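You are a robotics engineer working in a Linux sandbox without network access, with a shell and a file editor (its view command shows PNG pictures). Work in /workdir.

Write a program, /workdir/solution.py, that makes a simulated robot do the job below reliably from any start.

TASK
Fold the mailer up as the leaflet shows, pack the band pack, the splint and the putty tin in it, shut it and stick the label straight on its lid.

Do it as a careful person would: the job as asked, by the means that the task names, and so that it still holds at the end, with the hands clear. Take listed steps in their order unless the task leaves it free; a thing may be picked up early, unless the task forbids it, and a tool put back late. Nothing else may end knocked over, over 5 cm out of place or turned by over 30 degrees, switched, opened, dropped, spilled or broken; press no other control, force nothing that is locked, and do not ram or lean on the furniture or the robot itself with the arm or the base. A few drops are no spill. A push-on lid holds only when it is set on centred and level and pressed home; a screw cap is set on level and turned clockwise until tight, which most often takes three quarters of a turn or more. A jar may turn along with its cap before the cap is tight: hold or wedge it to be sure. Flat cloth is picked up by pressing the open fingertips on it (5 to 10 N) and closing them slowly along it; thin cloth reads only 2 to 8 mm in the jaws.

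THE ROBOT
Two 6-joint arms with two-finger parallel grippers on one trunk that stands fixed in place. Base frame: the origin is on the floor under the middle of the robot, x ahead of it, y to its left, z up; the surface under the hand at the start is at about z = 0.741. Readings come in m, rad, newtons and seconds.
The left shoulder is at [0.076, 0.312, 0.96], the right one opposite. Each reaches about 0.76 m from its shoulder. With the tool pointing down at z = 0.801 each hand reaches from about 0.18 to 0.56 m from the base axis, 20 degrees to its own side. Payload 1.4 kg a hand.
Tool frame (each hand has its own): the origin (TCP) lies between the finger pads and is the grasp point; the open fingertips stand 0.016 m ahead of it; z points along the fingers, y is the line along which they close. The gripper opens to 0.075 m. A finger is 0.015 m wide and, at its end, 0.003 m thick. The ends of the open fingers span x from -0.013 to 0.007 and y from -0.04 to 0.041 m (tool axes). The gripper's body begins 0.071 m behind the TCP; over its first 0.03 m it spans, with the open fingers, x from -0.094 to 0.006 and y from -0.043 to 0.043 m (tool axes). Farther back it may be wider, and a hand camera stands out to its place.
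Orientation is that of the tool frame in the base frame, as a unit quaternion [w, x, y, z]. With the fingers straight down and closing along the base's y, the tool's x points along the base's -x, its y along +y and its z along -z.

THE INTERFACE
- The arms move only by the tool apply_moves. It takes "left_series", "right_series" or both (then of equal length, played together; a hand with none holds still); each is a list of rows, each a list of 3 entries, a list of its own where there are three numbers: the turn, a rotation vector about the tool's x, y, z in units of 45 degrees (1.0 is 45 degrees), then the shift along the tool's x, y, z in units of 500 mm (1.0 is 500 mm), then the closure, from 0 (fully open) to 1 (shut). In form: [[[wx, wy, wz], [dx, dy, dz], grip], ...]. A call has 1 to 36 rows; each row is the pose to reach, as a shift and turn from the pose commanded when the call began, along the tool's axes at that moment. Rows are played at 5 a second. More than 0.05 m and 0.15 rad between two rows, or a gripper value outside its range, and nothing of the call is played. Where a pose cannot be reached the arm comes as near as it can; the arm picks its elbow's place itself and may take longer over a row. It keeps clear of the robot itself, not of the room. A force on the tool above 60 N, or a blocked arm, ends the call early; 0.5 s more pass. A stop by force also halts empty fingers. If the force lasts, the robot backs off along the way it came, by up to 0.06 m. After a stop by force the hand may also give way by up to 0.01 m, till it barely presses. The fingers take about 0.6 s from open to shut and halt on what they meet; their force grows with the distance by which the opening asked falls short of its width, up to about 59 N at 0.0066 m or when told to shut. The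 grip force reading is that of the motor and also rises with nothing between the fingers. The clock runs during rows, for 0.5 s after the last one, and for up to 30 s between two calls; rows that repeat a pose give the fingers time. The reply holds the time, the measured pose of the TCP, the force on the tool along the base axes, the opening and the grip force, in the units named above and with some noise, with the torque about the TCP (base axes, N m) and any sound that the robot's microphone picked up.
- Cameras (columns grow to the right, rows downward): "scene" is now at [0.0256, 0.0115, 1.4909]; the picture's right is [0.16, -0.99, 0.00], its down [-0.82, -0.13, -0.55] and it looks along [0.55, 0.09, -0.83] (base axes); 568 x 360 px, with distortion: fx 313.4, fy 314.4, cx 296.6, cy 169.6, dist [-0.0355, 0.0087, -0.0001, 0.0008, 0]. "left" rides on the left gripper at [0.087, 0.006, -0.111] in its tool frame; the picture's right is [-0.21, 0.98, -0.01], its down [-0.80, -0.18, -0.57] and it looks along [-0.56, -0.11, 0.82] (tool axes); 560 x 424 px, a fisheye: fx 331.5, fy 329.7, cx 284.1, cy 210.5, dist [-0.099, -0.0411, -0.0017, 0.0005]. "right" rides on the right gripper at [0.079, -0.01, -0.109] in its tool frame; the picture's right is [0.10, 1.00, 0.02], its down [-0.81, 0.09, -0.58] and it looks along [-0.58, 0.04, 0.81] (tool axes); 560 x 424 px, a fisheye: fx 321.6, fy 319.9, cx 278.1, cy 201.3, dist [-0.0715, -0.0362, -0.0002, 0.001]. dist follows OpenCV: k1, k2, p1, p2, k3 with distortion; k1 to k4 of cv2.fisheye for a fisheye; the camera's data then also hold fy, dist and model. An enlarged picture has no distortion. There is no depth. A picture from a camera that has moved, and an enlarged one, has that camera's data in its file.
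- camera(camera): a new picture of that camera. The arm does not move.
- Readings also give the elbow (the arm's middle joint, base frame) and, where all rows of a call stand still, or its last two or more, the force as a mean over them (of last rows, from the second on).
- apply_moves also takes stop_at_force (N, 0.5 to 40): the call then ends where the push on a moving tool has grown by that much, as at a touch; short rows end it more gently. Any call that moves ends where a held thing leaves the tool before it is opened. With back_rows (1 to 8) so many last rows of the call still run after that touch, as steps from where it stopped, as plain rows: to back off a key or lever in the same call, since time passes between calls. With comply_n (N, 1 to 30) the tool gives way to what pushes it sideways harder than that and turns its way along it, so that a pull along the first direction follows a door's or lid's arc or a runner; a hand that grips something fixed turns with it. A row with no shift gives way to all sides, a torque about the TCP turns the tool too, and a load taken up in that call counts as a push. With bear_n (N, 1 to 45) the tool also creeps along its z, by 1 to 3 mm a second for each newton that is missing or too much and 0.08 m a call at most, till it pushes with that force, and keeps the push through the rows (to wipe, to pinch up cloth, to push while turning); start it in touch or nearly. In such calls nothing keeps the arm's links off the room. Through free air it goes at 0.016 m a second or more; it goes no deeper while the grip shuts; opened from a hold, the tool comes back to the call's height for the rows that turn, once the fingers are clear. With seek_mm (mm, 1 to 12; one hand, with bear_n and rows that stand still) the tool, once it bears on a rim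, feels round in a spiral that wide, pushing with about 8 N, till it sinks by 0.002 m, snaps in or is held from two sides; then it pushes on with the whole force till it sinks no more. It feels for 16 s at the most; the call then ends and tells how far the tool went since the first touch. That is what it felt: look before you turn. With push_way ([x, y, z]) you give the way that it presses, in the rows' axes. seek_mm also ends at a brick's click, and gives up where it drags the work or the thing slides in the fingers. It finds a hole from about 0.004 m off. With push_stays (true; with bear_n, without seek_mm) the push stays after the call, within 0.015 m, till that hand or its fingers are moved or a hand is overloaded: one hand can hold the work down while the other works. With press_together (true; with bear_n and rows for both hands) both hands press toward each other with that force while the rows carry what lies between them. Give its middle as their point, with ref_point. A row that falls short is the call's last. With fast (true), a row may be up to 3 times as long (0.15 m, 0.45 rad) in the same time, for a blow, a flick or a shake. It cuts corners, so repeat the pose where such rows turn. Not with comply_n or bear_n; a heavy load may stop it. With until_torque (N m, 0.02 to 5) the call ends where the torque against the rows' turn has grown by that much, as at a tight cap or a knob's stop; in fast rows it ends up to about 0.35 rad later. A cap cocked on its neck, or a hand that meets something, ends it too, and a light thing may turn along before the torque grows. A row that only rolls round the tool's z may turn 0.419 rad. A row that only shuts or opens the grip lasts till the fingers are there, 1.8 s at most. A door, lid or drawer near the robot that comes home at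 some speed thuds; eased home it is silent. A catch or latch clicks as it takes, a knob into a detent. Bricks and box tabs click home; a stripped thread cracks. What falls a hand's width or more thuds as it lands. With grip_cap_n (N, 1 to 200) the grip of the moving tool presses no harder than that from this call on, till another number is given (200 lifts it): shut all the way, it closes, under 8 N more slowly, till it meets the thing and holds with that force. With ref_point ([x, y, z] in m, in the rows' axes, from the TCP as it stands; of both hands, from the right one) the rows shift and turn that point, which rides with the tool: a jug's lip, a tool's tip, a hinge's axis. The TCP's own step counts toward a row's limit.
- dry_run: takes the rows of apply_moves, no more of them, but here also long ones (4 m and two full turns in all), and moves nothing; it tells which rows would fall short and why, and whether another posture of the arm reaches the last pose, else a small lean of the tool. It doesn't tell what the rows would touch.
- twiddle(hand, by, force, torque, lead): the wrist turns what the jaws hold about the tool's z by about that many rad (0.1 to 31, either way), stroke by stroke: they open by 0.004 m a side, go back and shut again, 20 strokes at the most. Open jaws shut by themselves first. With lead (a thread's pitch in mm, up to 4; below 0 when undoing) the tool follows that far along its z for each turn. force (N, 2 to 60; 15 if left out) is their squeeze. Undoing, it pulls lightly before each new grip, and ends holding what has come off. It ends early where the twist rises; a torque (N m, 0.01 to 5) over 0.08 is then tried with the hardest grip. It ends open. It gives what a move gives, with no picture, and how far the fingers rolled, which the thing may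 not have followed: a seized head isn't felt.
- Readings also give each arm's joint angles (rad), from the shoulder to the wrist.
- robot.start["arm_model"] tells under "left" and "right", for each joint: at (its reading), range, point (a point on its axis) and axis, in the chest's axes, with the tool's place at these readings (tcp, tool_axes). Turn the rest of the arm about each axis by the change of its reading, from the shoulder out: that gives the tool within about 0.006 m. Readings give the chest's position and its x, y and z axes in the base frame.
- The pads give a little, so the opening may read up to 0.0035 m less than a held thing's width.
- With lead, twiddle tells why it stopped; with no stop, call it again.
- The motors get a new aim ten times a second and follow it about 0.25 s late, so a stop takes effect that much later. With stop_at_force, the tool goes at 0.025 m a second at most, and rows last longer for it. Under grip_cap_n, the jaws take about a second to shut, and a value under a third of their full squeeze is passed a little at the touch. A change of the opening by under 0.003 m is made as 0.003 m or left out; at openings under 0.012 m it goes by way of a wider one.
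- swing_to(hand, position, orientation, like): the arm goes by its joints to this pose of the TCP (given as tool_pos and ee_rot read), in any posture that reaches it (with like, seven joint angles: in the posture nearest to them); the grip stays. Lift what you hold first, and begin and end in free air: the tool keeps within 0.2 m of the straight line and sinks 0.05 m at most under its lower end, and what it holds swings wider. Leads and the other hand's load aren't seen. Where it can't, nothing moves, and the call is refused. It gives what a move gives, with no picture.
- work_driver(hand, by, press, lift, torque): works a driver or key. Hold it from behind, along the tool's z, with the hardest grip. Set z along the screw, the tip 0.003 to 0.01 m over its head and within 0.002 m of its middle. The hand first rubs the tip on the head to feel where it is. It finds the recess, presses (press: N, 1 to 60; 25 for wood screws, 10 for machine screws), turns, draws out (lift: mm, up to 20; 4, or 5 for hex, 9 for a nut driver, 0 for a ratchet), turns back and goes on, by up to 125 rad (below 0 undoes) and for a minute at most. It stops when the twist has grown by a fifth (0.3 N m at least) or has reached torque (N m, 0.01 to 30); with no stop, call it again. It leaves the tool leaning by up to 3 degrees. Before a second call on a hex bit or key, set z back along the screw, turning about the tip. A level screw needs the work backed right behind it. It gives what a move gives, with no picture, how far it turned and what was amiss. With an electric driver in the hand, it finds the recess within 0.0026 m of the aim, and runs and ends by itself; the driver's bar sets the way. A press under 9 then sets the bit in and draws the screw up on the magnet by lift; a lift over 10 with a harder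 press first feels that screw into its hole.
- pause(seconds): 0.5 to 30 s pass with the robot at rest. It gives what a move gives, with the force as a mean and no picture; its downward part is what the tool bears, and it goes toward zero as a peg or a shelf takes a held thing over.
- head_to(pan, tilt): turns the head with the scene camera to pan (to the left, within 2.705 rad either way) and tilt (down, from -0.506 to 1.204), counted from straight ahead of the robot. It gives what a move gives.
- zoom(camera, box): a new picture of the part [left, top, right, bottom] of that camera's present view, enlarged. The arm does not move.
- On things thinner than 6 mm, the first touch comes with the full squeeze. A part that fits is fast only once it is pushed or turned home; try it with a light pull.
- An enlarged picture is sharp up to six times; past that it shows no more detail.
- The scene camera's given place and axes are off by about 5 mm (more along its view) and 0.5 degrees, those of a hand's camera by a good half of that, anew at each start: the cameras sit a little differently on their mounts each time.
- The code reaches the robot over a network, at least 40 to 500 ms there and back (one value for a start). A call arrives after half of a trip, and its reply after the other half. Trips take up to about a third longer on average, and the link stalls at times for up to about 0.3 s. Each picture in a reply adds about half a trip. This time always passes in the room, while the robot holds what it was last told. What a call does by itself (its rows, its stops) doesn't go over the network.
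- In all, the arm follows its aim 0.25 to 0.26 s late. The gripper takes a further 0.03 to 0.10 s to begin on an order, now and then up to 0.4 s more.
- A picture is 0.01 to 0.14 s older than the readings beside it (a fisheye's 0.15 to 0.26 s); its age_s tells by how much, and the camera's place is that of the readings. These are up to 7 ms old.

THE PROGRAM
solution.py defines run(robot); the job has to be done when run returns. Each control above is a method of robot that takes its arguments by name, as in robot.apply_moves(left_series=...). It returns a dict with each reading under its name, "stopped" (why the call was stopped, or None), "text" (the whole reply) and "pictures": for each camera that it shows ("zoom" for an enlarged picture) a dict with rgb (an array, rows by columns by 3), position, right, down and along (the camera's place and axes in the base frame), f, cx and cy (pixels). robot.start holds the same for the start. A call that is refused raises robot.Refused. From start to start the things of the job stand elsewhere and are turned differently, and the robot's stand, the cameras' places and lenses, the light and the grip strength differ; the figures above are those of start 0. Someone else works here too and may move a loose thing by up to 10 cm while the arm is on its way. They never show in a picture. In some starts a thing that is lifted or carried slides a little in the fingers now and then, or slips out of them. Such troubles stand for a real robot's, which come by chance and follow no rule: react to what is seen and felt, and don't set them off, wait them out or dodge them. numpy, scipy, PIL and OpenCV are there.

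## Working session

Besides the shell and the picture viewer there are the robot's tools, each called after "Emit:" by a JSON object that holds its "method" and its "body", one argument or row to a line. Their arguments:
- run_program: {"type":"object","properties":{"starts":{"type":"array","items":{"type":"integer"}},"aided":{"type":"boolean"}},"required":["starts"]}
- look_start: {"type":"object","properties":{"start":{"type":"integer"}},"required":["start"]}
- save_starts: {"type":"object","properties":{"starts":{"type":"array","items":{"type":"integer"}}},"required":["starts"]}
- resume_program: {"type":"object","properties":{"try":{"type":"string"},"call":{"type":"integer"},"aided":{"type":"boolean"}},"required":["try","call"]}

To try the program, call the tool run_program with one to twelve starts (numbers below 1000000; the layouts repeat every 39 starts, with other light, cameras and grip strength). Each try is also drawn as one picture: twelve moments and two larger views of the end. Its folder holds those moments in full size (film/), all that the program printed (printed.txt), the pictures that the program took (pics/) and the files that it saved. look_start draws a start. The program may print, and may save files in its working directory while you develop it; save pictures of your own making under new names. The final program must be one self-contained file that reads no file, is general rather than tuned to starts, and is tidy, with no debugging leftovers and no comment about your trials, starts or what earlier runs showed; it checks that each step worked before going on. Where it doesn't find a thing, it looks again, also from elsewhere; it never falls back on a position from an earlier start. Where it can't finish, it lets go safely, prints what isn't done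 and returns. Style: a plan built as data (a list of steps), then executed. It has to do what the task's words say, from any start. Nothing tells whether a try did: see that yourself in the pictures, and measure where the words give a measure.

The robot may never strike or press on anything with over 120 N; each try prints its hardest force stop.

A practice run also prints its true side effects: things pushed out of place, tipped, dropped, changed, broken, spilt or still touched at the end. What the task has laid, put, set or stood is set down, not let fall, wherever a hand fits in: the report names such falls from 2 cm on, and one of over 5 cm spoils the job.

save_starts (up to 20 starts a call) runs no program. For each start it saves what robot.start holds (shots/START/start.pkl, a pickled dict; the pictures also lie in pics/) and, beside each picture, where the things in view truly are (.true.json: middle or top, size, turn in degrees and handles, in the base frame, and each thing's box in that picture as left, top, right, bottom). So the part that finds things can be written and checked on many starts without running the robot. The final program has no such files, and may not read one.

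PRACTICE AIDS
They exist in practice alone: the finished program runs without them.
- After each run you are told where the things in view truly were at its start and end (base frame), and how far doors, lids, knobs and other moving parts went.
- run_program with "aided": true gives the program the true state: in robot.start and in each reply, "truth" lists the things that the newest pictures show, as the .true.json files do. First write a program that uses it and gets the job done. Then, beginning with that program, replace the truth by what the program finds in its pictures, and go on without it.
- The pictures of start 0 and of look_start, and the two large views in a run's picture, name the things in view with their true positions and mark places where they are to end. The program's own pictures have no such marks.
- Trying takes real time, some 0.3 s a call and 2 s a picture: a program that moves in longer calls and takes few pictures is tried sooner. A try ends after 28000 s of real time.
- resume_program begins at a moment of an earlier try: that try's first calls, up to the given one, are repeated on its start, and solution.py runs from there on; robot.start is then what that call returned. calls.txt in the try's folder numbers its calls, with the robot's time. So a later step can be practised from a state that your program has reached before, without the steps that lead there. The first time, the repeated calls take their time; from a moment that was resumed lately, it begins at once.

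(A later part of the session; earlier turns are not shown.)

Emit:
{"method": "run_program", "body": {
  "starts": [331],
  "aided": true
}}

```text
start 331: the program ran to its end; ended at 162 s after 392 calls; force stops 0; side effects: none; picture: runs/168_start331/film.png
truly, at the start (base frame, m): mailer middle [0.377, -0.01, 0.736], turned -115.0 degrees; band pack middle [0.332, 0.357, 0.743], turned -116.0 degrees; mailer inside top [0.381, -0.012, 0.737], turned -115.0 degrees; splint middle [0.232, -0.329, 0.743], turned 60.0 degrees; putty tin middle [0.226, 0.34, 0.743], turned -111.0 degrees; label middle [0.539, -0.277, 0.809], turned -121.0 degrees; mailer left front ear middle [0.347, 0.144, 0.736], turned to -0.0 degrees (shut 90.0, open 0.0); mailer front wall middle [0.293, 0.029, 0.736], turned to 0.0 degrees (shut 90.0, open 0.0); mailer left outer wall middle [0.434, 0.113, 0.736], turned to 0.0 degrees (shut 90.0, open 0.0); mailer left wall top middle [0.448, 0.145, 0.736], turned to 0.0 degrees (shut 90.0, open 0.0); mailer right wall top middle [0.307, -0.164, 0.736], turned to 0.0 degrees (shut 90.0, open 0.0); mailer right outer wall middle [0.321, -0.133, 0.736], turned to 0.0 degrees (shut 90.0, open 0.0); mailer left inner wall middle [0.462, 0.176, 0.736], turned to 0.0 degrees (shut 90.0, open 0.0); mailer right inner wall middle [0.292, -0.195, 0.736], turned to 0.0 degrees (shut 90.0, open 0.0); mailer right front ear middle [0.241, -0.088, 0.736], turned to -0.0 degrees (shut 90.0, open 0.0); mailer right back ear middle [0.408, -0.164, 0.736], turned to 0.0 degrees (shut 90.0, open 0.0)
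truly, at the end (base frame, m): mailer middle [0.377, -0.01, 0.736], turned -115.0 degrees; band pack middle [0.332, 0.357, 0.743], turned -116.0 degrees; mailer inside top [0.381, -0.012, 0.737], turned -115.0 degrees; splint middle [0.232, -0.329, 0.743], turned 60.0 degrees; putty tin middle [0.226, 0.34, 0.743], turned -111.0 degrees; label middle [0.539, -0.277, 0.809], turned -121.0 degrees; mailer right inner wall middle [0.292, -0.195, 0.736], turned to 0.0 degrees (shut 90.0, open 0.0); mailer right wall top middle [0.307, -0.164, 0.736], turned to 0.0 degrees (shut 90.0, open 0.0); label feeder middle [0.57, -0.296, 0.772], turned -121.0 degrees; mailer right back ear middle [0.408, -0.164, 0.736], turned to 0.0 degrees (shut 90.0, open 0.0); mailer right outer wall middle [0.321, -0.133, 0.736], turned to 0.0 degrees (shut 90.0, open 0.0); mailer left front ear middle [0.347, 0.144, 0.736], turned to -0.0 degrees (shut 90.0, open 0.0); mailer right lid wing middle [0.498, -0.192, 0.736], turned to 0.0 degrees (shut 90.0, open 0.0); mailer left inner wall middle [0.462, 0.176, 0.736], turned to 0.0 degrees (shut 90.0, open 0.0); mailer right front ear middle [0.241, -0.088, 0.736], turned to -0.0 degrees (shut 90.0, open 0.0)
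truly, parts that move: mailer left front ear turns from 90 (shut) to 0 (open) degrees: -0 at the start, -0 to -0 on the way, -0 at the end; mailer front wall turns from 90 (shut) to 0 (open) degrees: 0 at the start, 0 to 0 on the way, 0 at the end; mailer left outer wall turns from 90 (shut) to 0 (open) degrees: 0 at the start, 0 to 0 on the way, 0 at the end; mailer left wall top turns from 90 (shut) to 0 (open) degrees: 0 at the start, 0 to 0 on the way, 0 at the end; mailer right wall top turns from 90 (shut) to 0 (open) degrees: 0 at the start, 0 to 0 on the way, 0 at the end; mailer right outer wall turns from 90 (shut) to 0 (open) degrees: 0 at the start, 0 to 0 on the way, 0 at the end; mailer left inner wall turns from 90 (shut) to 0 (open) degrees: 0 at the start, 0 to 0 on the way, 0 at the end; mailer right inner wall turns from 90 (shut) to 0 (open) degrees: 0 at the start, 0 to 0 on the way, 0 at the end
```

```bash
cd /workdir && cat tmp/col3.out; sh b.sh; sh p.sh <<'E'
import pickle,re,glob
D=pickle.load(open(glob.glob('runs/168_start331/**/body.pkl',recursive=True)[0],'rb'))
print(D[0][3][:400])
rows=[]
for hand,T,c,t in D:
    m=re.findall(r"row (\d+)[^\n]*?(body|itself|other|reach|limit)[^\n]*?short by (\S+) m",t)
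    m6=[x for x in m if x[0]=='6']
    s=float(m6[0][2]) if m6 else 0
    rows.append((s-.024,hand,T,c,m))
for c in (0,1): print(c,np.percentile([r[0]*1e3 for r in rows if r[3]==c],[5,25,50,75,90,95,100]))
for s,hand,T,c,m in sorted(rows,key=lambda r:-r[0])[:25]:
    B=pose(None,(s+.024)*EX)@T;q=solve_arm(hand,B)[0]
    print(round(s*1e3),hand[0],int(c),B[:3,3]*1e3,'z',B[:3,2]*10,'x',B[:3,0]*10,'G',apply(B,np.array([-44,0,-85])*MM)*1e3,'wr',arm_balls(hand,q)[0][0]*1e3,[x[0]+x[1] for x in m])
E
```

```text
166_start340 006_scene putty tin [(False, 0), (True, 0)] [[459, -209]] {'sp': [454, 432], 'pu': [455, -217]}
166_start340 007_scene putty tin [(False, 0), (True, 0)] [[459, -209]] {'sp': [454, 432], 'pu': [455, -217]}
166_start340 /008_zoom putty tin [(False, 0), (True, 0)] [[459, -210]] {'sp': [454, 432], 'pu': [455, -217]}
166_start340 009_scene putty tin [(False, 0), (True, 0)] [[459, -209]] {'sp': [454, 432], 'pu': [455, -217]}
166_start340 011_scene putty tin [(False, 0), (True, 0)] [[459, -209]] {'sp': [454, 432], 'pu': [455, -217]}
166_start340 013_scene putty tin [(False, 0), (True, 0)] [[459, -209]] {'sp': [454, 432], 'pu': [455, -217]}
166_start340 015_scene putty tin [(False, 0), (True, 0)] [[459, -209]] {'sp': [454, 432], 'pu': [455, -217]}
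166_start340 /017_zoom putty tin [(False, 0), (True, 0)] [[459, -210]] {'sp': [454, 432], 'pu': [455, -217]}
79 [[1968   30]
 [1976   30]]Traceback (most recent call last):
  File "/workdir/tmp/t.py", line 5, in <module>
    D=pickle.load(open(glob.glob('runs/168_start331/**/body.pkl',recursive=True)[0],'rb'))
                       ~~~~~~~~~~~~~~~~~~~~~~~~~~~~~~~~~~~~~~~~~~~~~~~~~~~~~~~~~^^^
IndexError: list index out of range
```

```bash
cd /workdir && ls runs | tail -3; ls -la runs/168_start331; cat runs/168_start331/printed.txt | tail -5; find . -name "body.pkl" | xargs ls -la; sed -n 5,12p exp/dev.py; sed -n 80,92p exp/dev.py
```

```text
166_start341
166_start342
168_start331
total 1440
drwxr-xr-x   4 agent agent    4096 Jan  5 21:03 .
drwxr-xr-x 281 agent agent   12288 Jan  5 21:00 ..
-rw-r--r--   1 agent agent  120471 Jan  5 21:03 body.pkl
-rw-r--r--   1 agent agent    7539 Jan  1  1970 calls.txt
drwxr-xr-x   2 agent agent    4096 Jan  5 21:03 film
-rw-r--r--   1 agent agent 1160443 Jan  1  1970 film.png
-rw-r--r--   1 agent agent       0 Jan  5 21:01 log.txt
drwxr-xr-x   2 agent agent    4096 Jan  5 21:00 pics
-rw-r--r--   1 agent agent       0 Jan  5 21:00 printed.txt
-rw-r--r--   1 agent agent  153685 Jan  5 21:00 solution.py
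-rw-r--r-- 1 agent agent  99957 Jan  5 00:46 ./runs/119_start12/body.pkl
-rw-r--r-- 1 agent agent 120471 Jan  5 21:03 ./runs/168_start331/body.pkl
-rw-r--r-- 1 agent agent  51436 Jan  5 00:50 ./tmp/body.pkl
_LOG=open('log.txt','w')
NOW=[0,0];FELL=[];UNTIL=[]
def log(*a):
    _LOG.write(' '.join(map(str,a))+'\n');_LOG.flush()
def print(*a): log('PRINT',*a)
TRUE_NAMES={'front wall':'front','back wall':'back','lid':'lid','tuck flap':'tuck'};SHORT={'front':'F','back':'B','lid':'lid','tuck':'tuck'}
for _s in HANDS:
    for _n,_m,_k in (('front ear','front ear','fe'),('back ear','back ear','be'),('outer wall','outer','o'),('wall top','top','t'),('inner wall','inner','i'),('lid wing','wing','w')):
def snapshot(b):
    d={k:v for k,v in vars(b).items() if k not in('rig','arms','eyes','random','items')};d['items']={n:vars(i) for n,i in b.items.items()}
    return dict(bench=d,arms={h:(a.errors,a.mount) for h,a in b.arms.items()},correction=b.eyes.correction,call=NOW[1])
SNAPS=[]
@wrapped(None,'perform')
def _(old,b,step,attempt):
    SNAPS.append(pickle.loads(pickle.dumps(snapshot(b))));pickle.dump(SNAPS,open('snaps.pkl','wb'))
    log(f"STEP [{NOW[0]:.0f}s #{NOW[1]}] {step.what} ({attempt}) cpu {time.process_time():.0f}");old(b,step,attempt)
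@wrapped(Trouble,'__init__')
def _(old,self,*a):
    old(self,*a);self.where=callers(6)
Trouble.__str__=lambda self:self.args[0]+' @'+self.where
def resumed(robot,blob):
```

```bash
cd /workdir && sh p.sh <<'E'
import pickle,re,glob
D=pickle.load(open('/workdir/runs/168_start331/body.pkl','rb'))
print(D[0][3][:400])
rows=[]
for hand,T,c,t in D:
    m=re.findall(r"row (\d+)[^\n]*?(body|itself|other|reach|limit)[^\n]*?short by (\S+) m",t)
    m6=[x for x in m if x[0]=='6']
    s=float(m6[0][2]) if m6 else 0
    rows.append((s-.024,hand,T,c,m))
for c in (0,1): print(c,np.percentile([r[0]*1e3 for r in rows if r[3]==c],[5,25,50,75,90,95,100]))
for s,hand,T,c,m in sorted(rows,key=lambda r:-r[0])[:25]:
    B=pose(None,(s+.024)*EX)@T;q=solve_arm(hand,B)[0]
    print(round(s*1e3),hand[0],int(c),B[:3,3]*1e3,'z',B[:3,2]*10,'x',B[:3,0]*10,'G',apply(B,np.array([-44,0,-85])*MM)*1e3,'wr',arm_balls(hand,q)[0][0]*1e3,[x[0]+x[1] for x in m])
E
```

```text
every row is in reach
0 [-24 -24 -3 9 28 37 52]
1 [-24 -24 -17 -5 0 6 51]
52 l 0 [202 225 775] z [-6 -4 -7] x [-5 9 0] G [276 217 836] wr [334 245 887] ['6body']
51 l 1 [183 162 818] z [-8 0 -6] x [-6 0 8] G [278 162 833] wr [349 159 873] ['6body']
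51 r 0 [187 -103 765] z [-8 2 -6] x [-5 -8 4] G [276 -87 797] wr [345 -100 838] ['6body']
50 l 0 [182 466 818] z [-7 0 -7] x [-7 0 7] G [273 466 847] wr [337 470 898] ['6body']
49 l 0 [197 102 769] z [-7 2 -7] x [-4 -9 2] G [274 126 821] wr [335 107 872] ['6body']
48 r 0 [206 -259 829] z [-5 -2 -8] x [-5 9 1] G [272 -278 896] wr [323 -259 957] ['6body']
45 l 0 [185 186 803] z [-8 -2 -6] x [-6 4 7] G [279 188 823] wr [349 203 863] ['6body']
45 r 0 [201 -114 795] z [-8 0 -6] x [-0 -10 0] G [270 -70 844] wr [341 -65 885] ['6body']
43 l 0 [205 409 827] z [-7 -2 -7] x [-1 10 -2] G [266 381 895] wr [328 399 945] ['6body']
43 r 0 [189 -212 770] z [-7 -2 -7] x [-5 -6 6] G [267 -168 803] wr [329 -149 853] ['6body']
40 r 0 [188 -25 782] z [-7 -2 -7] x [-6 -4 7] G [272 10 812] wr [333 30 863] ['6body']
39 r 1 [179 -192 801] z [-8 -2 -6] x [-4 9 2] G [263 -214 842] wr [332 -195 881] ['6body']
38 l 0 [204 314 778] z [-6 0 -8] x [-2 10 1] G [262 272 841] wr [317 271 902] ['6body']
37 l 0 [201 408 769] z [-7 0 -7] x [-0 -10 0] G [261 452 829] wr [325 456 880] ['6body']
37 l 0 [179 34 828] z [-5 2 -8] x [-8 -1 5] G [261 18 874] wr [310 -7 935] ['6body']
37 l 0 [207 360 811] z [-4 0 -9] x [-5 -9 2] G [262 398 879] wr [303 402 950] ['6body']
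37 r 0 [173 -418 820] z [-8 -2 -6] x [-6 6 6] G [265 -425 845] wr [335 -411 885] ['6body']
36 r 0 [204 -34 799] z [-8 2 -6] x [2 -8 -6] G [261 -17 874] wr [330 -29 916] ['6body']
35 l 0 [177 -11 753] z [-7 0 -7] x [-5 7 5] G [259 -42 791] wr [322 -49 843] ['6body']
35 l 0 [205 158 789] z [-7 -2 -7] x [1 -10 2] G [260 217 841] wr [323 230 892] ['6body']
34 r 0 [192 -139 754] z [-5 -2 -8] x [-5 9 1] G [258 -159 820] wr [308 -136 881] ['6body']
34 r 0 [198 -286 767] z [-7 4 -6] x [-0 8 6] G [258 -357 792] wr [320 -392 831] ['6body']
33 r 1 [181 -168 804] z [-7 0 -7] x [-4 9 4] G [257 -206 849] wr [321 -204 899] ['6body']
32 l 0 [210 385 804] z [-5 5 -7] x [-1 8 6] G [256 308 837] wr [304 266 889] ['6body']
32 r 0 [204 -181 777] z [-5 -2 -8] x [-2 -9 3] G [256 -122 831] wr [305 -99 892] ['6body']
```

```bash
cd /workdir && sh p.sh <<'E'
import pickle,re,glob
D=pickle.load(open('/workdir/runs/168_start331/body.pkl','rb'))+pickle.load(open('/workdir/runs/119_start12/body.pkl','rb'))[:0]
Bs=[];Fs=[]
for hand,T,c,t in D:
    m=re.findall(r"row (\d+)[^\n]*?(body|itself|other|reach|limit)[^\n]*?short by (\S+) m and (\S+)",t)
    m6=[x for x in m if x[0]=='6' and x[1]=='body']
    if m6 and len(m)==1: Bs.append((hand,pose(None,float(m6[0][2])*EX)@T,c))
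    elif not m: Fs.append((hand,T,c))
    else: print('other',m)
def parts(hand,B,c,p):
    half=(1-c)*37.5;q=solve_arm(hand,B)[0]
    old=np.concatenate([apply(B, np.array([(-44, 0, -85), (86, 0, -122)]) * MM),arm_balls(hand, q)[0][[0, 2, 3, 4]]])
    o=np.maximum(old[:,0]-(0.225, 0.182, 0.185, 0.205, 0.2, 0.195),old[:,2]-.96).min()*1e3
    return o,B,half
P=[parts(*b,0) for b in Bs];F=[parts(*b,0) for b in Fs]
def g(p,L):
    out=[]
    for o,B,half in L:
        pts=np.array([(p[k],s*half,p[k+1]) for k in range(0,len(p),3) for s in(-1,1)])*MM
        out.append(min(o,(apply(B,pts)[:,0]*1e3-np.repeat(p[2::3],2)).min()))
    return np.array(out)
for p0 in ([0,0,180],[0,0,175,-40,-60,190]):
    r=least_squares(lambda p:np.r_[g(p,P),np.minimum(g(p,F)-[f[0] for f in F],0)*(g(p,F)<0)],p0,loss='soft_l1')
    print(r.x,len(P),np.percentile(g(r.x,P),[0,5,25,50,75,90,95,100]))
for p in ([0,0,180,-30,-55,195],[-3,0,180,-25,-45,193]): print(p,np.percentile(g(np.array(p),P),[0,5,25,50,75,90,95,100]))
b=rsnap('166_start331','pack the putty tin',0);s=plan_carrying(b,TIN,seats(b,TIN),7,92);R=b.arms['left'].to_read(s.poses[1]);print(g(r.x,[parts('left',R,0,0)]))
E
```

```text
other [('5', 'body', '0.007', '0.035')]
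other [('5', 'body', '0.013', '0.035')]
[-20 -19 185] 240 [-52 -20 -9 -2 4 11 17 25]
[-14 -16 181 -76 -43 178] 240 [-54 -20 -10 -2 3 9 12 23]
[0, 0, 180, -30, -55, 195] [-74 -22 -12 -5 -0 5 10 24]
[-3, 0, 180, -25, -45, 193] [-72 -21 -11 -5 1 5 10 24]
[7]
```

```bash
cd /workdir && python3 - <<'E'
import sys;sys.path.insert(0,'tools')
from ed import *
sub('src/motion.py','''        q = self.arm.read_joints(T)
        parts = np.concatenate([apply(forward(self.hand, q)[0], np.array([(-44, 0, -85), (86, 0, -122)]) * MM),
                                arm_balls(self.hand, q)[0][:, [0, 2, 3, 4]]], 1)
        trunk = np.maximum(parts[..., 0] - (0.225, 0.182, 0.185, 0.205, 0.2, 0.195), parts[..., 2] - 0.96).min(1)
''','''        q, half = self.arm.read_joints(T), (1 - closure) * FULL_OPENING / 2 / MM
        tool = np.array([(-44, 0, -85), (86, 0, -122), (0, half, 0), (0, -half, 0), (-30, half, -50), (-30, -half, -50)])
        parts = np.concatenate([apply(forward(self.hand, q)[0], tool * MM), arm_balls(self.hand, q)[0][:, [0, 2, 3, 4]]], 1)
        least_x = np.array([225, 182, 181, 181, 197, 197, 185, 205, 200, 195]) * MM
        trunk = np.maximum(parts[..., 0] - least_x, parts[..., 2] - 0.96).min(1)
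''','''            for arm in self.arms.values():
                arm.wariness += 0.008 * bool(re.search("would meet|near the", reply["text"]) and arm.wariness < 0.02)
''','',
'''            shortfalls = np.array(''','''            self.balked |= bool(re.search("would meet|near the", reply["text"]))
            shortfalls = np.array(''',
'''        self.heard = ""

    def note''','''        self.heard = ""
        self.balked = False  # whether an arm has come too near the robot itself

    def note''')
sub('src/plan.py','''        arm.wariness *= attempt % 2
        arm.leeway = min(attempt, 4) * 1.5 * MM
''','''        arm.wariness = arm.wariness + 8 * MM if attempt and bench.rig.balked else 0.0
        arm.leeway = min(attempt, 4) * 1.5 * MM
    bench.rig.balked = False
''')
import glob,json
R=[]
for d in glob.glob('shots/*'):
    seen={}
    for cam in ('scene','left','right'):
        try: 
            for t in json.load(open(d+f'/pics/000_{cam}.true.json'))['things']:
                if t['name'] in('band pack','splint','putty tin'): seen[t['name']]=t
        except FileNotFoundError: pass
    for t in seen.values(): R.append((t['centre'][0],t['centre'][1],t['yaw'],t['name'][:4],d[6:],t['tilt']))
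R.sort();print(len(R),R[:24]);print([r for r in R if r[-1]])
E
sh b.sh; cat tools/fsn.py | head -40
```

```text
240 [(0.226, 0.34, -111.0, 'putt', '1033', 0), (0.226, 0.34, -111.0, 'putt', '19', 0), (0.228, 0.353, -179.0, 'spli', '1027', 0), (0.228, 0.353, -179.0, 'spli', '13', 0), (0.232, -0.329, 60.0, 'spli', '1033', 0), (0.232, -0.329, 60.0, 'spli', '19', 0), (0.233, -0.177, 96.0, 'spli', '1032', 0), (0.233, -0.177, 96.0, 'spli', '18', 0), (0.235, 0.328, -56.0, 'putt', '1028', 0), (0.235, 0.328, -56.0, 'putt', '14', 0), (0.243, 0.34, 81.0, 'putt', '1022', 0), (0.243, 0.34, 81.0, 'putt', '8', 0), (0.251, -0.194, 95.0, 'putt', '1002', 0), (0.251, -0.194, 95.0, 'putt', '27', 0), (0.257, 0.416, -162.0, 'putt', '18', 0), (0.257, 0.417, -161.0, 'putt', '1032', 0), (0.279, 0.351, -38.0, 'spli', '1019', 0), (0.279, 0.351, -38.0, 'spli', '5', 0), (0.279, 0.357, 175.0, 'putt', '30', 0), (0.279, 0.41, -159.0, 'spli', '1006', 0), (0.279, 0.41, -159.0, 'spli', '31', 0), (0.28, 0.357, 175.0, 'putt', '1005', 0), (0.294, 0.489, -100.0, 'band', '1011', 0), (0.294, 0.489, -100.0, 'band', '36', 0)]
[]
import sys;sys.path.insert(0,'tools')
from top import *
from solution import *
from builtins import print
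def fsnap(st,what,k=0):
    L=[l for l in open(f'/workdir/tmp/f{st}/log.txt') if l.startswith('STEP')];i=[j for j,l in enumerate(L) if what in l][k]
    s=pickle.load(open(f'/workdir/tmp/f{st}/snaps.pkl','rb'))[i];b=bench(st);vars(b).update(s['bench']);b.items={n:Item(**i) for n,i in b.items.items()};return b
if __name__=='__main__':
  S.log=lambda *a:'why z' in str(a[0]) and print(*a)
  for st,what,act in ((13,'stand the back',raise_back),(23,'stand the back',raise_back),(36,'stand the back',raise_back),(12,'tuck',fold_tuck)):
    b=fsnap(st,what,-1 if st==12 else 0);print(st,pstr(b.mailer))
    try: act(b,0)
    except Trouble as e: print(e)
def rsnap(run,what,k=0):
    L=[l for l in open(f'/workdir/runs/{run}/log.txt') if l.startswith('STEP')];i=[j for j,l in enumerate(L) if what in l][k]
    s=pickle.load(open(f'/workdir/runs/{run}/snaps.pkl','rb'))[i];b=bench(int(run.split('start')[1])%39);vars(b).update(s['bench']);b.items={n:Item(**i) for n,i in b.items.items()}
    for h,a in b.arms.items(): a.errors,a.mount=s['arms'][h]
    return b
```

```bash
cd /workdir && cat f.sh fs.sh; sh f.sh 19 13 18 14 8 27 >/dev/null 2>&1; sh fs.sh 19 13 18 14 8 27 | cut -c1-260
```

```text
# kinematic stand-in on some layouts, two at a time; logs in tmp/f<start>/log.txt
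cd /workdir; cp solution.py tmp/solution_f.py; export S=solution_f; echo "$@" | tr ' ' '\n' | OMP_NUM_THREADS=1 OPENBLAS_NUM_THREADS=1 xargs -P2 -I{} sh -c 'D=/workdir/tmp/f{} timeout 500 python3 tools/fake.py {} > tmp/f{}.out 2>&1'
# summary of stand-in logs
for n in "$@"; do f=/workdir/tmp/f$n/log.txt; echo "$n: s$(grep -c SLIDE $f) d$(grep -c DRAG $f) c$(grep -c CARRY $f) $(grep END $f | cut -d' ' -f2,7) $(awk '/^STEP/{s=$4"-"$6$7} /not at/{c[s]++} END{for(k in c) printf "%s:%d ",k,c[k]}' $f) $(grep -E 'PRINT|CRASH' $f | grep -v 'Not done' | cut -c7-130 | sed 's/Could not //; s/ of its stroke//' | uniq | head -2 | tr '\n' '|')"; done
19: s0 d4 c10 [1220s 97 bend-tuckflap:5 lift-lid(0):14 stand-backwall:10  stick the label on: the label clings to its feeder @stick_label>peel_label.|Done.|
13: s0 d5 c4 [1125s 59 lift-lid(0):2  stick the label on: the label clings to its feeder @stick_label>peel_label.|Done.|
18: s0 d8 c4 [1172s 55 lift-lid(0):10 lock-rightside:17 bend-lid'swings:2  stick the label on: the label clings to its feeder @stick_label>peel_label.|Done.|
14: s0 d4 c5 [1115s 67 bend-tuckflap:1 lift-lid(0):12 stand-backwall:2  stick the label on: the label clings to its feeder @stick_label>peel_label.|Done.|
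8: s0 d1 c4 [1058s 59  stand the back wall up: the left hand has no free way @begin>travel>route.|stick the label on: the label clings to its feeder @stick_label>peel_label.|
27: s0 d3 c5 [1122s 55  stick the label on: the label clings to its feeder @stick_label>peel_label.|Done.|
```

```bash
cd /workdir && sh s.sh 166_start328 "pack the band" "pack the splint" | cut -c1-230; grep -n -B6 -A6 "do not get down" runs/166_start328/log.txt | head -30 | cut -c1-200
```

```text
@#440] pack band pack (0); Rw=-6
#461] pack band pack (1); Rw=-6
#482] pack band pack (2); Rw=-6
#503] pack band pack (3); Rw=-5
#523] pack band pack (4); Rw=-6
#543] pack band pack (5); Rw=-6
#562] pack band pack (6); DRAG 4 to [434 130 731] -90; Rw=-6; Rw=-6; Rw=-6;

30-   MOVED mailer [334s] [0 1 -21] 0 pinch>let_go
31-  SEEN [344s] [391 -85 731] -90 err[2 1] -0.1 c[96] 2s | F=80 B=46 Ri=9 Rw=-4
32-STEP [344s #154] stand the back wall up (0) cpu 20
33-  CARRY putty tin [344 282 731] -2 to [396 428 731] -0
34-  SEEN [379s] [391 -85 731] -90 err[2 1] -0.1 c[96] 0s | F=80 B=46 Lbe=3 Ri=10 Rw=-4
35-  ITEM putty tin [397 422 731] -2 err[3 -3] 50.8 size[50 50 18] [52 52 18] tilt 0 in [-507 4 0] 88
36:PRINT Could not make room: the fingers do not get down beside the band pack @bring_to>set_aside>carry.
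37-  SEEN [399s] [391 -85 731] -90 err[2 1] -0.1 c[96] 0s | F=80 B=46 Lbe=3 Ri=10 Rw=-4
38-  ITEM band pack [501 186 731] 34 err[1 -1] 0.0 size[81 48 19] [83 49 18] tilt 0 in [-272 109 0] 124
39-  CARRY band pack [501 186 731] 34 to [320 548 731] -0
40-  SEEN [432s] [391 -85 731] -90 err[2 1] -0.1 c[96] 0s | F=80 B=46 Lbe=4 Ri=10 Rw=-4
41-  ITEM band pack [323 541 731] -0 err[3 -2] -0.3 size[82 48 19] [83 49 18] tilt 0 in [-626 -69 0] 90
42-  DRAG 4 to [389 25 731] -90, got to [389 25 731] -90
```

```bash
cd /workdir && sed -n '/#440\]/,/pack the splint/p' runs/166_start328/log.txt | cut -c1-200; grep -A3 "CARRY\|pack the" tmp/f19/log.txt | grep "CARRY\|STEP"
```

```text
STEP [1084s #440] pack the band pack (0) cpu 90
  CARRY band pack [323 541 731] -1 to [320 548 731] 0
  SEEN [1113s] [393 21 731] -91 err[2 0] -0.6 c[96] 0s | Rw=-6
STEP [1113s #461] pack the band pack (1) cpu 91
  ITEM band pack [317 541 731] -0 err[3 -2] -0.1 size[82 48 19] [83 49 18] tilt 0 in [-518 -81 0] 91
  CARRY band pack [317 541 731] -0 to [320 548 731] 0
  SEEN [1142s] [393 21 731] -91 err[2 0] -0.6 c[96] 0s | Rw=-6
STEP [1142s #482] pack the band pack (2) cpu 92
  ITEM band pack [317 541 731] -1 err[3 -2] -0.5 size[82 48 19] [83 49 18] tilt 0 in [-518 -81 0] 90
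  CARRY band pack [317 541 731] -1 to [320 548 731] 0
  SEEN [1171s] [393 21 731] -91 err[2 0] -0.6 c[96] 0s | Rw=-6
STEP [1171s #503] pack the band pack (3) cpu 93
  ITEM band pack [318 542 731] -0 err[3 -2] -0.1 size[82 48 19] [83 49 18] tilt 0 in [-520 -80 0] 90
  CARRY band pack [318 542 731] -0 to [320 548 731] -0
  SEEN [1199s] [393 21 731] -91 err[2 0] -0.6 c[96] 0s | Rw=-5
STEP [1199s #523] pack the band pack (4) cpu 94
  ITEM band pack [320 540 731] 0 err[4 -2] 0.1 size[82 48 19] [83 49 18] tilt 0 in [-517 -79 0] 91
  CARRY band pack [320 540 731] 0 to [320 548 731] -0
  SEEN [1227s] [393 21 731] -91 err[2 0] -0.6 c[96] 0s | Rw=-6
STEP [1227s #543] pack the band pack (5) cpu 95
  ITEM band pack [319 542 731] -0 err[4 -2] -0.4 size[82 48 19] [83 49 18] tilt 0 in [-519 -80 0] 90
  CARRY band pack [319 542 731] -0 to [320 548 731] 150
  SEEN [1263s] [393 21 731] -91 err[2 0] -0.6 c[96] 0s | Rw=-6
STEP [1263s #562] pack the band pack (6) cpu 96
  ITEM band pack [318 540 731] 150 err[3 -3] -1.2 size[82 48 19] [83 49 18] tilt 0 in [-518 -80 0] -120
  DRAG 4 to [434 130 731] -90, got to [434 130 731] -90
  SEEN [1288s] [430 129 731] -91 err[2 -0] -0.8 c[95] 0s | Rw=-6
  CARRY band pack [318 540 731] 150 to [434 76 740] 179
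  SEEN [1325s] [430 129 731] -91 err[2 -0] -0.8 c[95] 0s | Rw=-6
  ITEM band pack [432 76 734] -1 err[5 1] -0.7 size[75 45 17] [83 49 18] tilt 0 in [52 3 3] 90
  SEEN [1325s] [430 129 731] -91 err[2 -0] -0.8 c[95] 0s | Rw=-6
STEP [1325s #597] pack the splint (0) cpu 98
  CARRY band pack [332 357 734] -116 to [368 484 734] -180
  CARRY band pack [368 484 734] -180 to [368 484 734] -180
  CARRY splint [232 -329 734] 60 to [404 -404 734] -8
  CARRY band pack [368 484 734] -180 to [368 484 734] -180
  CARRY splint [404 -404 734] -8 to [404 -404 734] 0
  CARRY band pack [368 484 734] -180 to [368 484 734] -180
  CARRY putty tin [226 340 734] -111 to [508 484 734] -60
STEP [469s #255] stand the front wall up (0) cpu 61
STEP [879s #408] pack the band pack (0) cpu 86
  CARRY band pack [368 484 734] -180 to [415 -14 743] 180
STEP [904s #425] pack the splint (0) cpu 86
  CARRY splint [404 -404 734] 0 to [415 96 742] -0
STEP [930s #442] pack the putty tin (0) cpu 87
  CARRY putty tin [508 484 734] -60 to [418 42 737] -0
STEP [957s #458] bend the lid's wings (0) cpu 88
```

```bash
cd /workdir && cat src/slide.py | sed -n 1,159p; sh p.sh <<'E'
import time
b=rsnap('166_start328','pack the band',1);n='band pack'
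for hand in HANDS:
  for places in seats(b,n):
    try: print(b.plan(hand,carrying(b,n,places,7,92)).cost)
    except Trouble as e: print(e)
for y in (.3,.35,.4,.45,.5,.55):
    r=[]
    for x in (.28,.32,.38,.44,.5,.56):
        b.put(n,replace(b.items[n],place=level(x,y,b.mailer[2,3],0)));b.things.pop(TIN,0);t=time.time()
        s=plan_carrying(b,n,seats(b,n),7,92);r.append('%5.1f'%s.cost if s else '  -  ')
    print(y,*r,time.time()-t)
E
```

```text
# ---------------------------------------------------------------- putting the mailer where the hands can work

@dataclass
class Stand:
    """Where the mailer should lie for a step. Spots are (x, y, radius) in its frame, in mm."""

    ahead: float = None  # of the robot; with none, the mailer stays where it is
    bare: tuple = ()  # spots where the fingers need the bare table
    hidden: tuple = ()  # spots where nothing to be packed should be left
    yaw: float = -90


def carried_along(bench, stop, frames):
    """The same stop with the mailer at each of these poses."""
    return [replace(stop, poses=step @ stop.poses, without=tuple(PANELS)[1:])
            for step in inverse(bench.mailer) @ frames]


def within_reach(bench, frames):
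    """Whether a hand could take the mailer's handle at these poses, with its wrist clear of the trunk."""
    found = np.zeros(frames.shape[:-2], bool)
    for hand in HANDS:
        for grasp in by_handle(hand, handle_of(bench), bench.angles, 68).poses[1:18:3]:
            T = frames @ grasp
            found |= (solve_arm(hand, T)[1] > 0.1) & (apply(T, (-0.045, 0, -0.2))[..., 0] > 0.21)
    return found


def plan_dragging(bench, frames):
    """A stroke that takes the mailer by its handle along a way, as far as one hand can go with it."""
    handle, counts = handle_of(bench), {min(len(frames), most) for most in (12, 9, 7, 5, 4, 3, 2)}
    good_ends = np.append(within_reach(bench, frames[:-1]), True)
    for count, opening in product(sorted(counts, key=lambda count: (good_ends[count - 1], count), reverse=True), (44, 68)):
        for hand in nearer_hands(frames[count // 2] @ pose(None, PANELS[handle][3].mean(0))):
            way = carried_along(bench, by_handle(hand, handle, bench.angles), frames[1:count])
            with contextlib.suppress(Trouble):
                return bench.plan(hand, pinching([by_handle(hand, handle, bench.angles, opening), *way]))
    raise Trouble(f"no hand can draw the mailer by its {handle}")


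def drag(bench, frames):
    stroke = plan_dragging(bench, frames)
    with bench.pinch(stroke) as rest:
        bench.play(rest)
        bench.home_in(stroke.hand, stroke.poses[-1], 3 * MM)
        bench.shift(frames[len(rest.stops)])


def outline_of(bench):
    places = folded(bench.angles)
    return np.vstack([apply(places[name], along_outline(panel[3], 0.03)[0]) for name, panel in PANELS.items()])


def from_fixtures(bench):
    return distances(bench.things["feeder"], bench.things["leaflet"])


def best_place(bench, stand, action, content):
    """The pose of the mailer nearest to a stand's at which an action can be planned; content favours the present one."""
    here = np.array([*bench.mailer[:2, 3], yaw_of(bench.mailer)])
    scales = np.array([0.025, 0.06, 8 * DEG])
    wanted = np.array([stand.ahead, 0.04, stand.yaw * DEG]) + scales * bench.whim[0] * (1.5, 1, 0.5)
    offsets = np.stack(np.meshgrid(np.arange(-3, 6, 0.25), np.arange(-2, 4.5, 0.25), np.arange(-3, 3.1, 0.5)), -1).reshape(-1, 3)
    offsets = np.vstack([wrap(here - wanted) / scales, offsets])
    x, y, yaw = (wanted + offsets * scales).T
    places = level(x, y, bench.mailer[2, 3], yaw)
    far = from_fixtures(bench)
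    spare = np.minimum(far[cells(apply(places, outline_of(bench)))].min(1) - 0.005,
                       bench.inland(apply(places, PANELS["floor"][3])).min(1))
    for spot in np.array(stand.bare) * MM:
        points = apply(places, spot * (1, 1, 0))
        spare = np.minimum.reduce([spare, far[cells(points)] - spot[2], bench.inland(points) - 0.012])
    costs = np.where((spare > 0.008) & (x > 0.305), np.sum(offsets ** 2, 1) + np.maximum(0, 0.022 - spare) / 0.002, np.inf)
    costs[0] = np.sum(offsets[0] ** 2) if spare[0] > 0 else np.inf
    ranks = np.sqrt(costs)
    ranks[0] -= content
    for _ in range(30):
        k = np.argmin(ranks)
        if np.isfinite(ranks[k]) and bench.rehearse(action, places[k]):
            return places[k] if k else bench.mailer
        ranks[np.linalg.norm(offsets - offsets[k], axis=1) < 0.9] = np.inf
    raise Trouble("there is no place for the mailer where the hands have room")


def frames_through(bench, stations, counts):
    """Poses of the mailer along stations (x and y of its hub, its yaw), with so many steps between each two."""
    legs = [stations[..., k, None, :] + np.diff(stations, axis=-2)[..., k, None, :] * np.arange(1, count + 1)[:, None] / count
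            for k, count in enumerate(counts) if count]
    x, y, yaw = np.moveaxis(np.concatenate([stations[..., :1, :], *legs], -2), -1, 0)
    return level(x, y, bench.mailer[2, 3], yaw) @ pose(None, -HUB)


def cells_swept(bench, frames):
    return cells(apply(frames.reshape(-1, 4, 4), outline_of(bench)).reshape(*frames.shape[:-2], -1, 3))


def way_to(bench, goal):
    """Poses that take the mailer to a goal on the table, clear of the fixtures and past few loose things."""
    start, end = (np.append(apply(T, HUB)[:2], yaw_of(T)) for T in (bench.mailer, goal))
    turn = wrap(end[2] - start[2])
    vias = [start[:2], end[:2], *GRID[75:145:7, 160:280:8, :2].reshape(-1, 2)]
    stations = np.array([[start, (*via, start[2] + a * turn), (*via, start[2] + b * turn), (*end[:2], start[2] + turn)]
                         for via in vias for a, b in ((1, 1), (0, 1), (0.5, 0.5), (0, 0))])
    legs = np.linalg.norm(np.diff(stations, axis=1) * (1, 1, 0.17), axis=2)
    counts = 6, 10, 6
    frames = frames_through(bench, stations, counts)
    swept = cells_swept(bench, frames)
    steps = np.repeat(legs / counts, counts, 1)
    lag = np.clip(start[2] - np.unwrap(yaw_of(frames)), -8 * DEG, 8 * DEG)  # the card trails a turn of its handle
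    pivot = PANELS[handle_of(bench)][3].mean(0)
    trailing = frames @ level(*pivot, lag) @ pose(None, -pivot)
    crowding = np.interp(from_fixtures(bench), (0.008, 0.016, 0.035), (8, 1, 0))
    crowded = crowding[swept].sum(2) + 0.5 * crowding[cells_swept(bench, trailing)].sum(2)
    costs = np.sum(steps * (1 + crowded[:, 1:]), 1) + 0.01 * (legs > 0).sum(1)
    costs += 20 * np.maximum(0, 0.09 - bench.inland(stations).min(1))
    costs += 4 * (1 - within_reach(bench, frames[:, 1::2]).mean(1))
    costs += sum(0.1 * (distances(bench.things[name])[swept].min((1, 2)) < 0.012) for name in loose_items(bench))
    k = np.argmin(costs)
    return frames_through(bench, stations[k], np.ceil(legs[k] / 0.04 - 0.01).astype(int))


def spot_points(place, spots, scale=1.0):
    rings = np.vstack([share * rim_of((2, 2, 0), True)[0][::4] for share in (0.3, 0.65, 1)])
    return [apply(place, ((x, y, 0) + scale * radius * rings) * MM) for x, y, radius in spots]


def hindering(bench, action):
    """The fewest loose things without which an action can be planned."""
    loose = loose_items(bench)
    choices = (names for count in range(len(loose) + 1) for names in combinations(loose, count))
    return next((names for names in choices if bench.rehearse(action, bench.mailer, set(loose) - set(names))), ())


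def bring_to(bench, attempt, stand, action):
    """Moves the mailer to the best place for an action, after taking loose things out of its way."""
    if bench.angles != bench.seen:
        find_mailer(bench)
    for round_ in range(14):
        glance_at_items(bench)
        goal = best_place(bench, stand, action, 1.2 + 0.1 * round_) if stand.ahead and bench.angles["lid"] < LOWERED else bench.mailer
        frames = [goal] if goal is bench.mailer else way_to(bench, goal)
        needed = spot_points(frames[-1], stand.bare, 0.6 + 0.25 * attempt) + spot_points(frames[-1], stand.hidden)
        if len(frames) > 1:
            needed += [apply(blend(A, B, np.array([0.5, 1])), outline_of(bench)).reshape(-1, 3) for A, B in zip(frames, frames[1:])]
        from_needed, from_card = distances(*needed), distances(apply(bench.mailer, outline_of(bench)))
        in_the_way = [name for name in loose_items(bench) if from_needed[cells(bench.things[name])].min()
                      < min(0.012, from_card[cells(bench.things[name])].min())]
        if len(frames) == 1:
            in_the_way += hindering(bench, action)
        if not in_the_way and len(frames) == 1:
            return
        with bench.trying("make room"):
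            if in_the_way:
                set_aside(bench, min(in_the_way, key=lambda name: bench.items[name].place[0, 3]), frames[-1], needed)
            else:
                drag(bench, frames)
        find_mailer(bench)
the left hand has no room at stop 3 of its stroke @plan>plan_stroke
the left hand has no room at stop 3 of its stroke @plan>plan_stroke
the right hand has no reach at stop 0 of its stroke @plan>plan_stroke
the right hand has no reach at stop 0 of its stroke @plan>plan_stroke
0.3   -     -     3.6   3.6   3.6   3.6 0.04181551933288574
0.35   -     -     3.6   3.6   3.6   3.6 0.047797441482543945
0.4   -     -     3.6   3.6   3.6   3.6 0.04271340370178223
0.45   -     -     3.6   3.6   3.6   3.6 0.04448676109313965
0.5   -     -     3.6   3.6   3.6   3.6 0.037886619567871094
0.55   -     -     3.6   3.6   3.6   3.6 0.03888845443725586
```

```bash
cd /workdir && python3 - <<'E'
import sys;sys.path.insert(0,'tools')
from ed import *
sub('src/pack.py','''    liking -= 0.05 * np.linalg.norm((GRID - place[:3, 3])[..., :2], axis=2)
    liking[(room < 0.06) | (bench.inland(GRID) < 0.07) |''','''    way = np.linalg.norm((GRID - place[:3, 3])[..., :2], axis=2)
    liking -= 0.05 * way + 0.2 * np.maximum(0, 0.39 - GRID[..., 0])
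    liking[(room < 0.06) | (way < 0.05) | (bench.inland(GRID) < 0.07) |''',
'''            return set_aside(bench, name, bench.mailer)
''','''            return set_aside(bench, name, bench.mailer, [GRID[GRID[..., 0] < 0.33]])
''')
E
sh b.sh; sh p.sh <<'E'
b=rsnap('166_start328','pack the band',1);n='band pack'
S.carry=lambda b,n,s:print(n,s.hand,pstr(s.poses[5]))
S.hook=lambda *a:print('hook')
pack(b,0,n)
b=rsnap('166_start331','pack the putty',0);pack(b,0,TIN)
s=plan_carrying(b,TIN,seats(b,TIN),7,92)
if s: print(s.poses[1]*100)
E
grep -n "not at\|CARRY\|DRAG\|STEP" tmp/f19/log.txt | sed -n '/lift the lid/,/stand the front/p' | cut -c1-130 | awk '!/not at/ || n++%6==0'; sh s.sh 166_start313 "lift the lid" "turn in the left back" | cut -c1-400
```

```text
band pack left [427 548 752] -180
putty tin left [441 444 757] -180
16:STEP [234s #104] lift the lid (0) cpu 9
17:   not at [395 40 734] -90 right hand has no room at stop 0 of its stroke 
23:   not at [414 40 734] -86 right hand has no room at stop 0 of its stroke 
24:  CARRY band pack [332 357 734] -116 to [368 484 734] -180
31:   not at [414 40 734] -94 right hand has no room at stop 0 of its stroke 
33:  DRAG 3 to [382 85 734] -90, got to [382 85 734] -90
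36:STEP [316s #147] stand the back wall up (0) cpu 13
39:  CARRY band pack [368 484 734] -180 to [368 484 734] -180
45:  CARRY splint [232 -329 734] 60 to [404 -404 734] -8
49:  CARRY band pack [368 484 734] -180 to [368 484 734] -180
52:   not at [382 85 734] -90 left hand has no free way  band pack putty tin splint
55:  CARRY splint [404 -404 734] -8 to [404 -404 734] 0
59:  CARRY band pack [368 484 734] -180 to [368 484 734] -180
67:  CARRY putty tin [226 340 734] -111 to [508 484 734] -60
70:STEP [469s #255] stand the front wall up (0) cpu 61
@#173] lift lid (0); MOVED mailer [-2 -39 109] 0 ; MOVED mailer [0 18 -27] 0 ; MOVED mailer [1 20 -60] 0 ; MOVED mailer [-1 2 -21] 0 pinch>let_go; F=71 B=46 Lbe=6 Rfe=-3 Ri=8
#192] stand back wall up (0); MOVED mailer [-31 5 0] 12 ; F=70 B=74 tuck=3 Lbe=5(!-4) Lw=10(!1) Rbe=7 Ri=7 Rw=7
#208] stand back wall up (1); DRAG 3 to [395 40 743] -90; F=71 B=73 lid=-7 Lbe=-3 Ri=8; MOVED mailer [-15 1 0] 6 ; F=72 B=81 lid=-6 Lbe=-4 Ri=7
#236] stand back wall up (2); DRAG 3 to [392 20 743] -94; F=67 B=83 lid=-12 Ri=2(!8); F=67 B=86 lid=-12 Lbe=-2 Ri=1(!9)
#266] stand front wall up (0); MOVED mailer [33 3 0] -15 ; F=71 B=79 lid=-8 Lbe=-5 Ri=9
#282] stand front wall up (1); DRAG 3 to [395 40 743] -90; F=71 B=75 lid=-9 Lbe=-5 Rfe=-3 Ri=10; MOVED mailer [28 2 0] -12 ; F=71 B=75 lid=-9 Lbe=-4 Ri=10
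#310] stand front wall up (2); DRAG 3 to [387 27 743] -89; F=71 B=74 lid=-9 Lbe=-4 Ri=11; MOVED mailer [28 3 0] -12 ; F=70 B=74 lid=-9 Lbe=-4 Ri=10
#337] stand front wall up (3); DRAG 3 to [381 56 743] -91; F=71 B=73 lid=-9 Lbe=-4 Ri=11; F=92 B=73 lid=-9 Lfe=-27 Lbe=-4 Rfe=-32 Ri=10;
```

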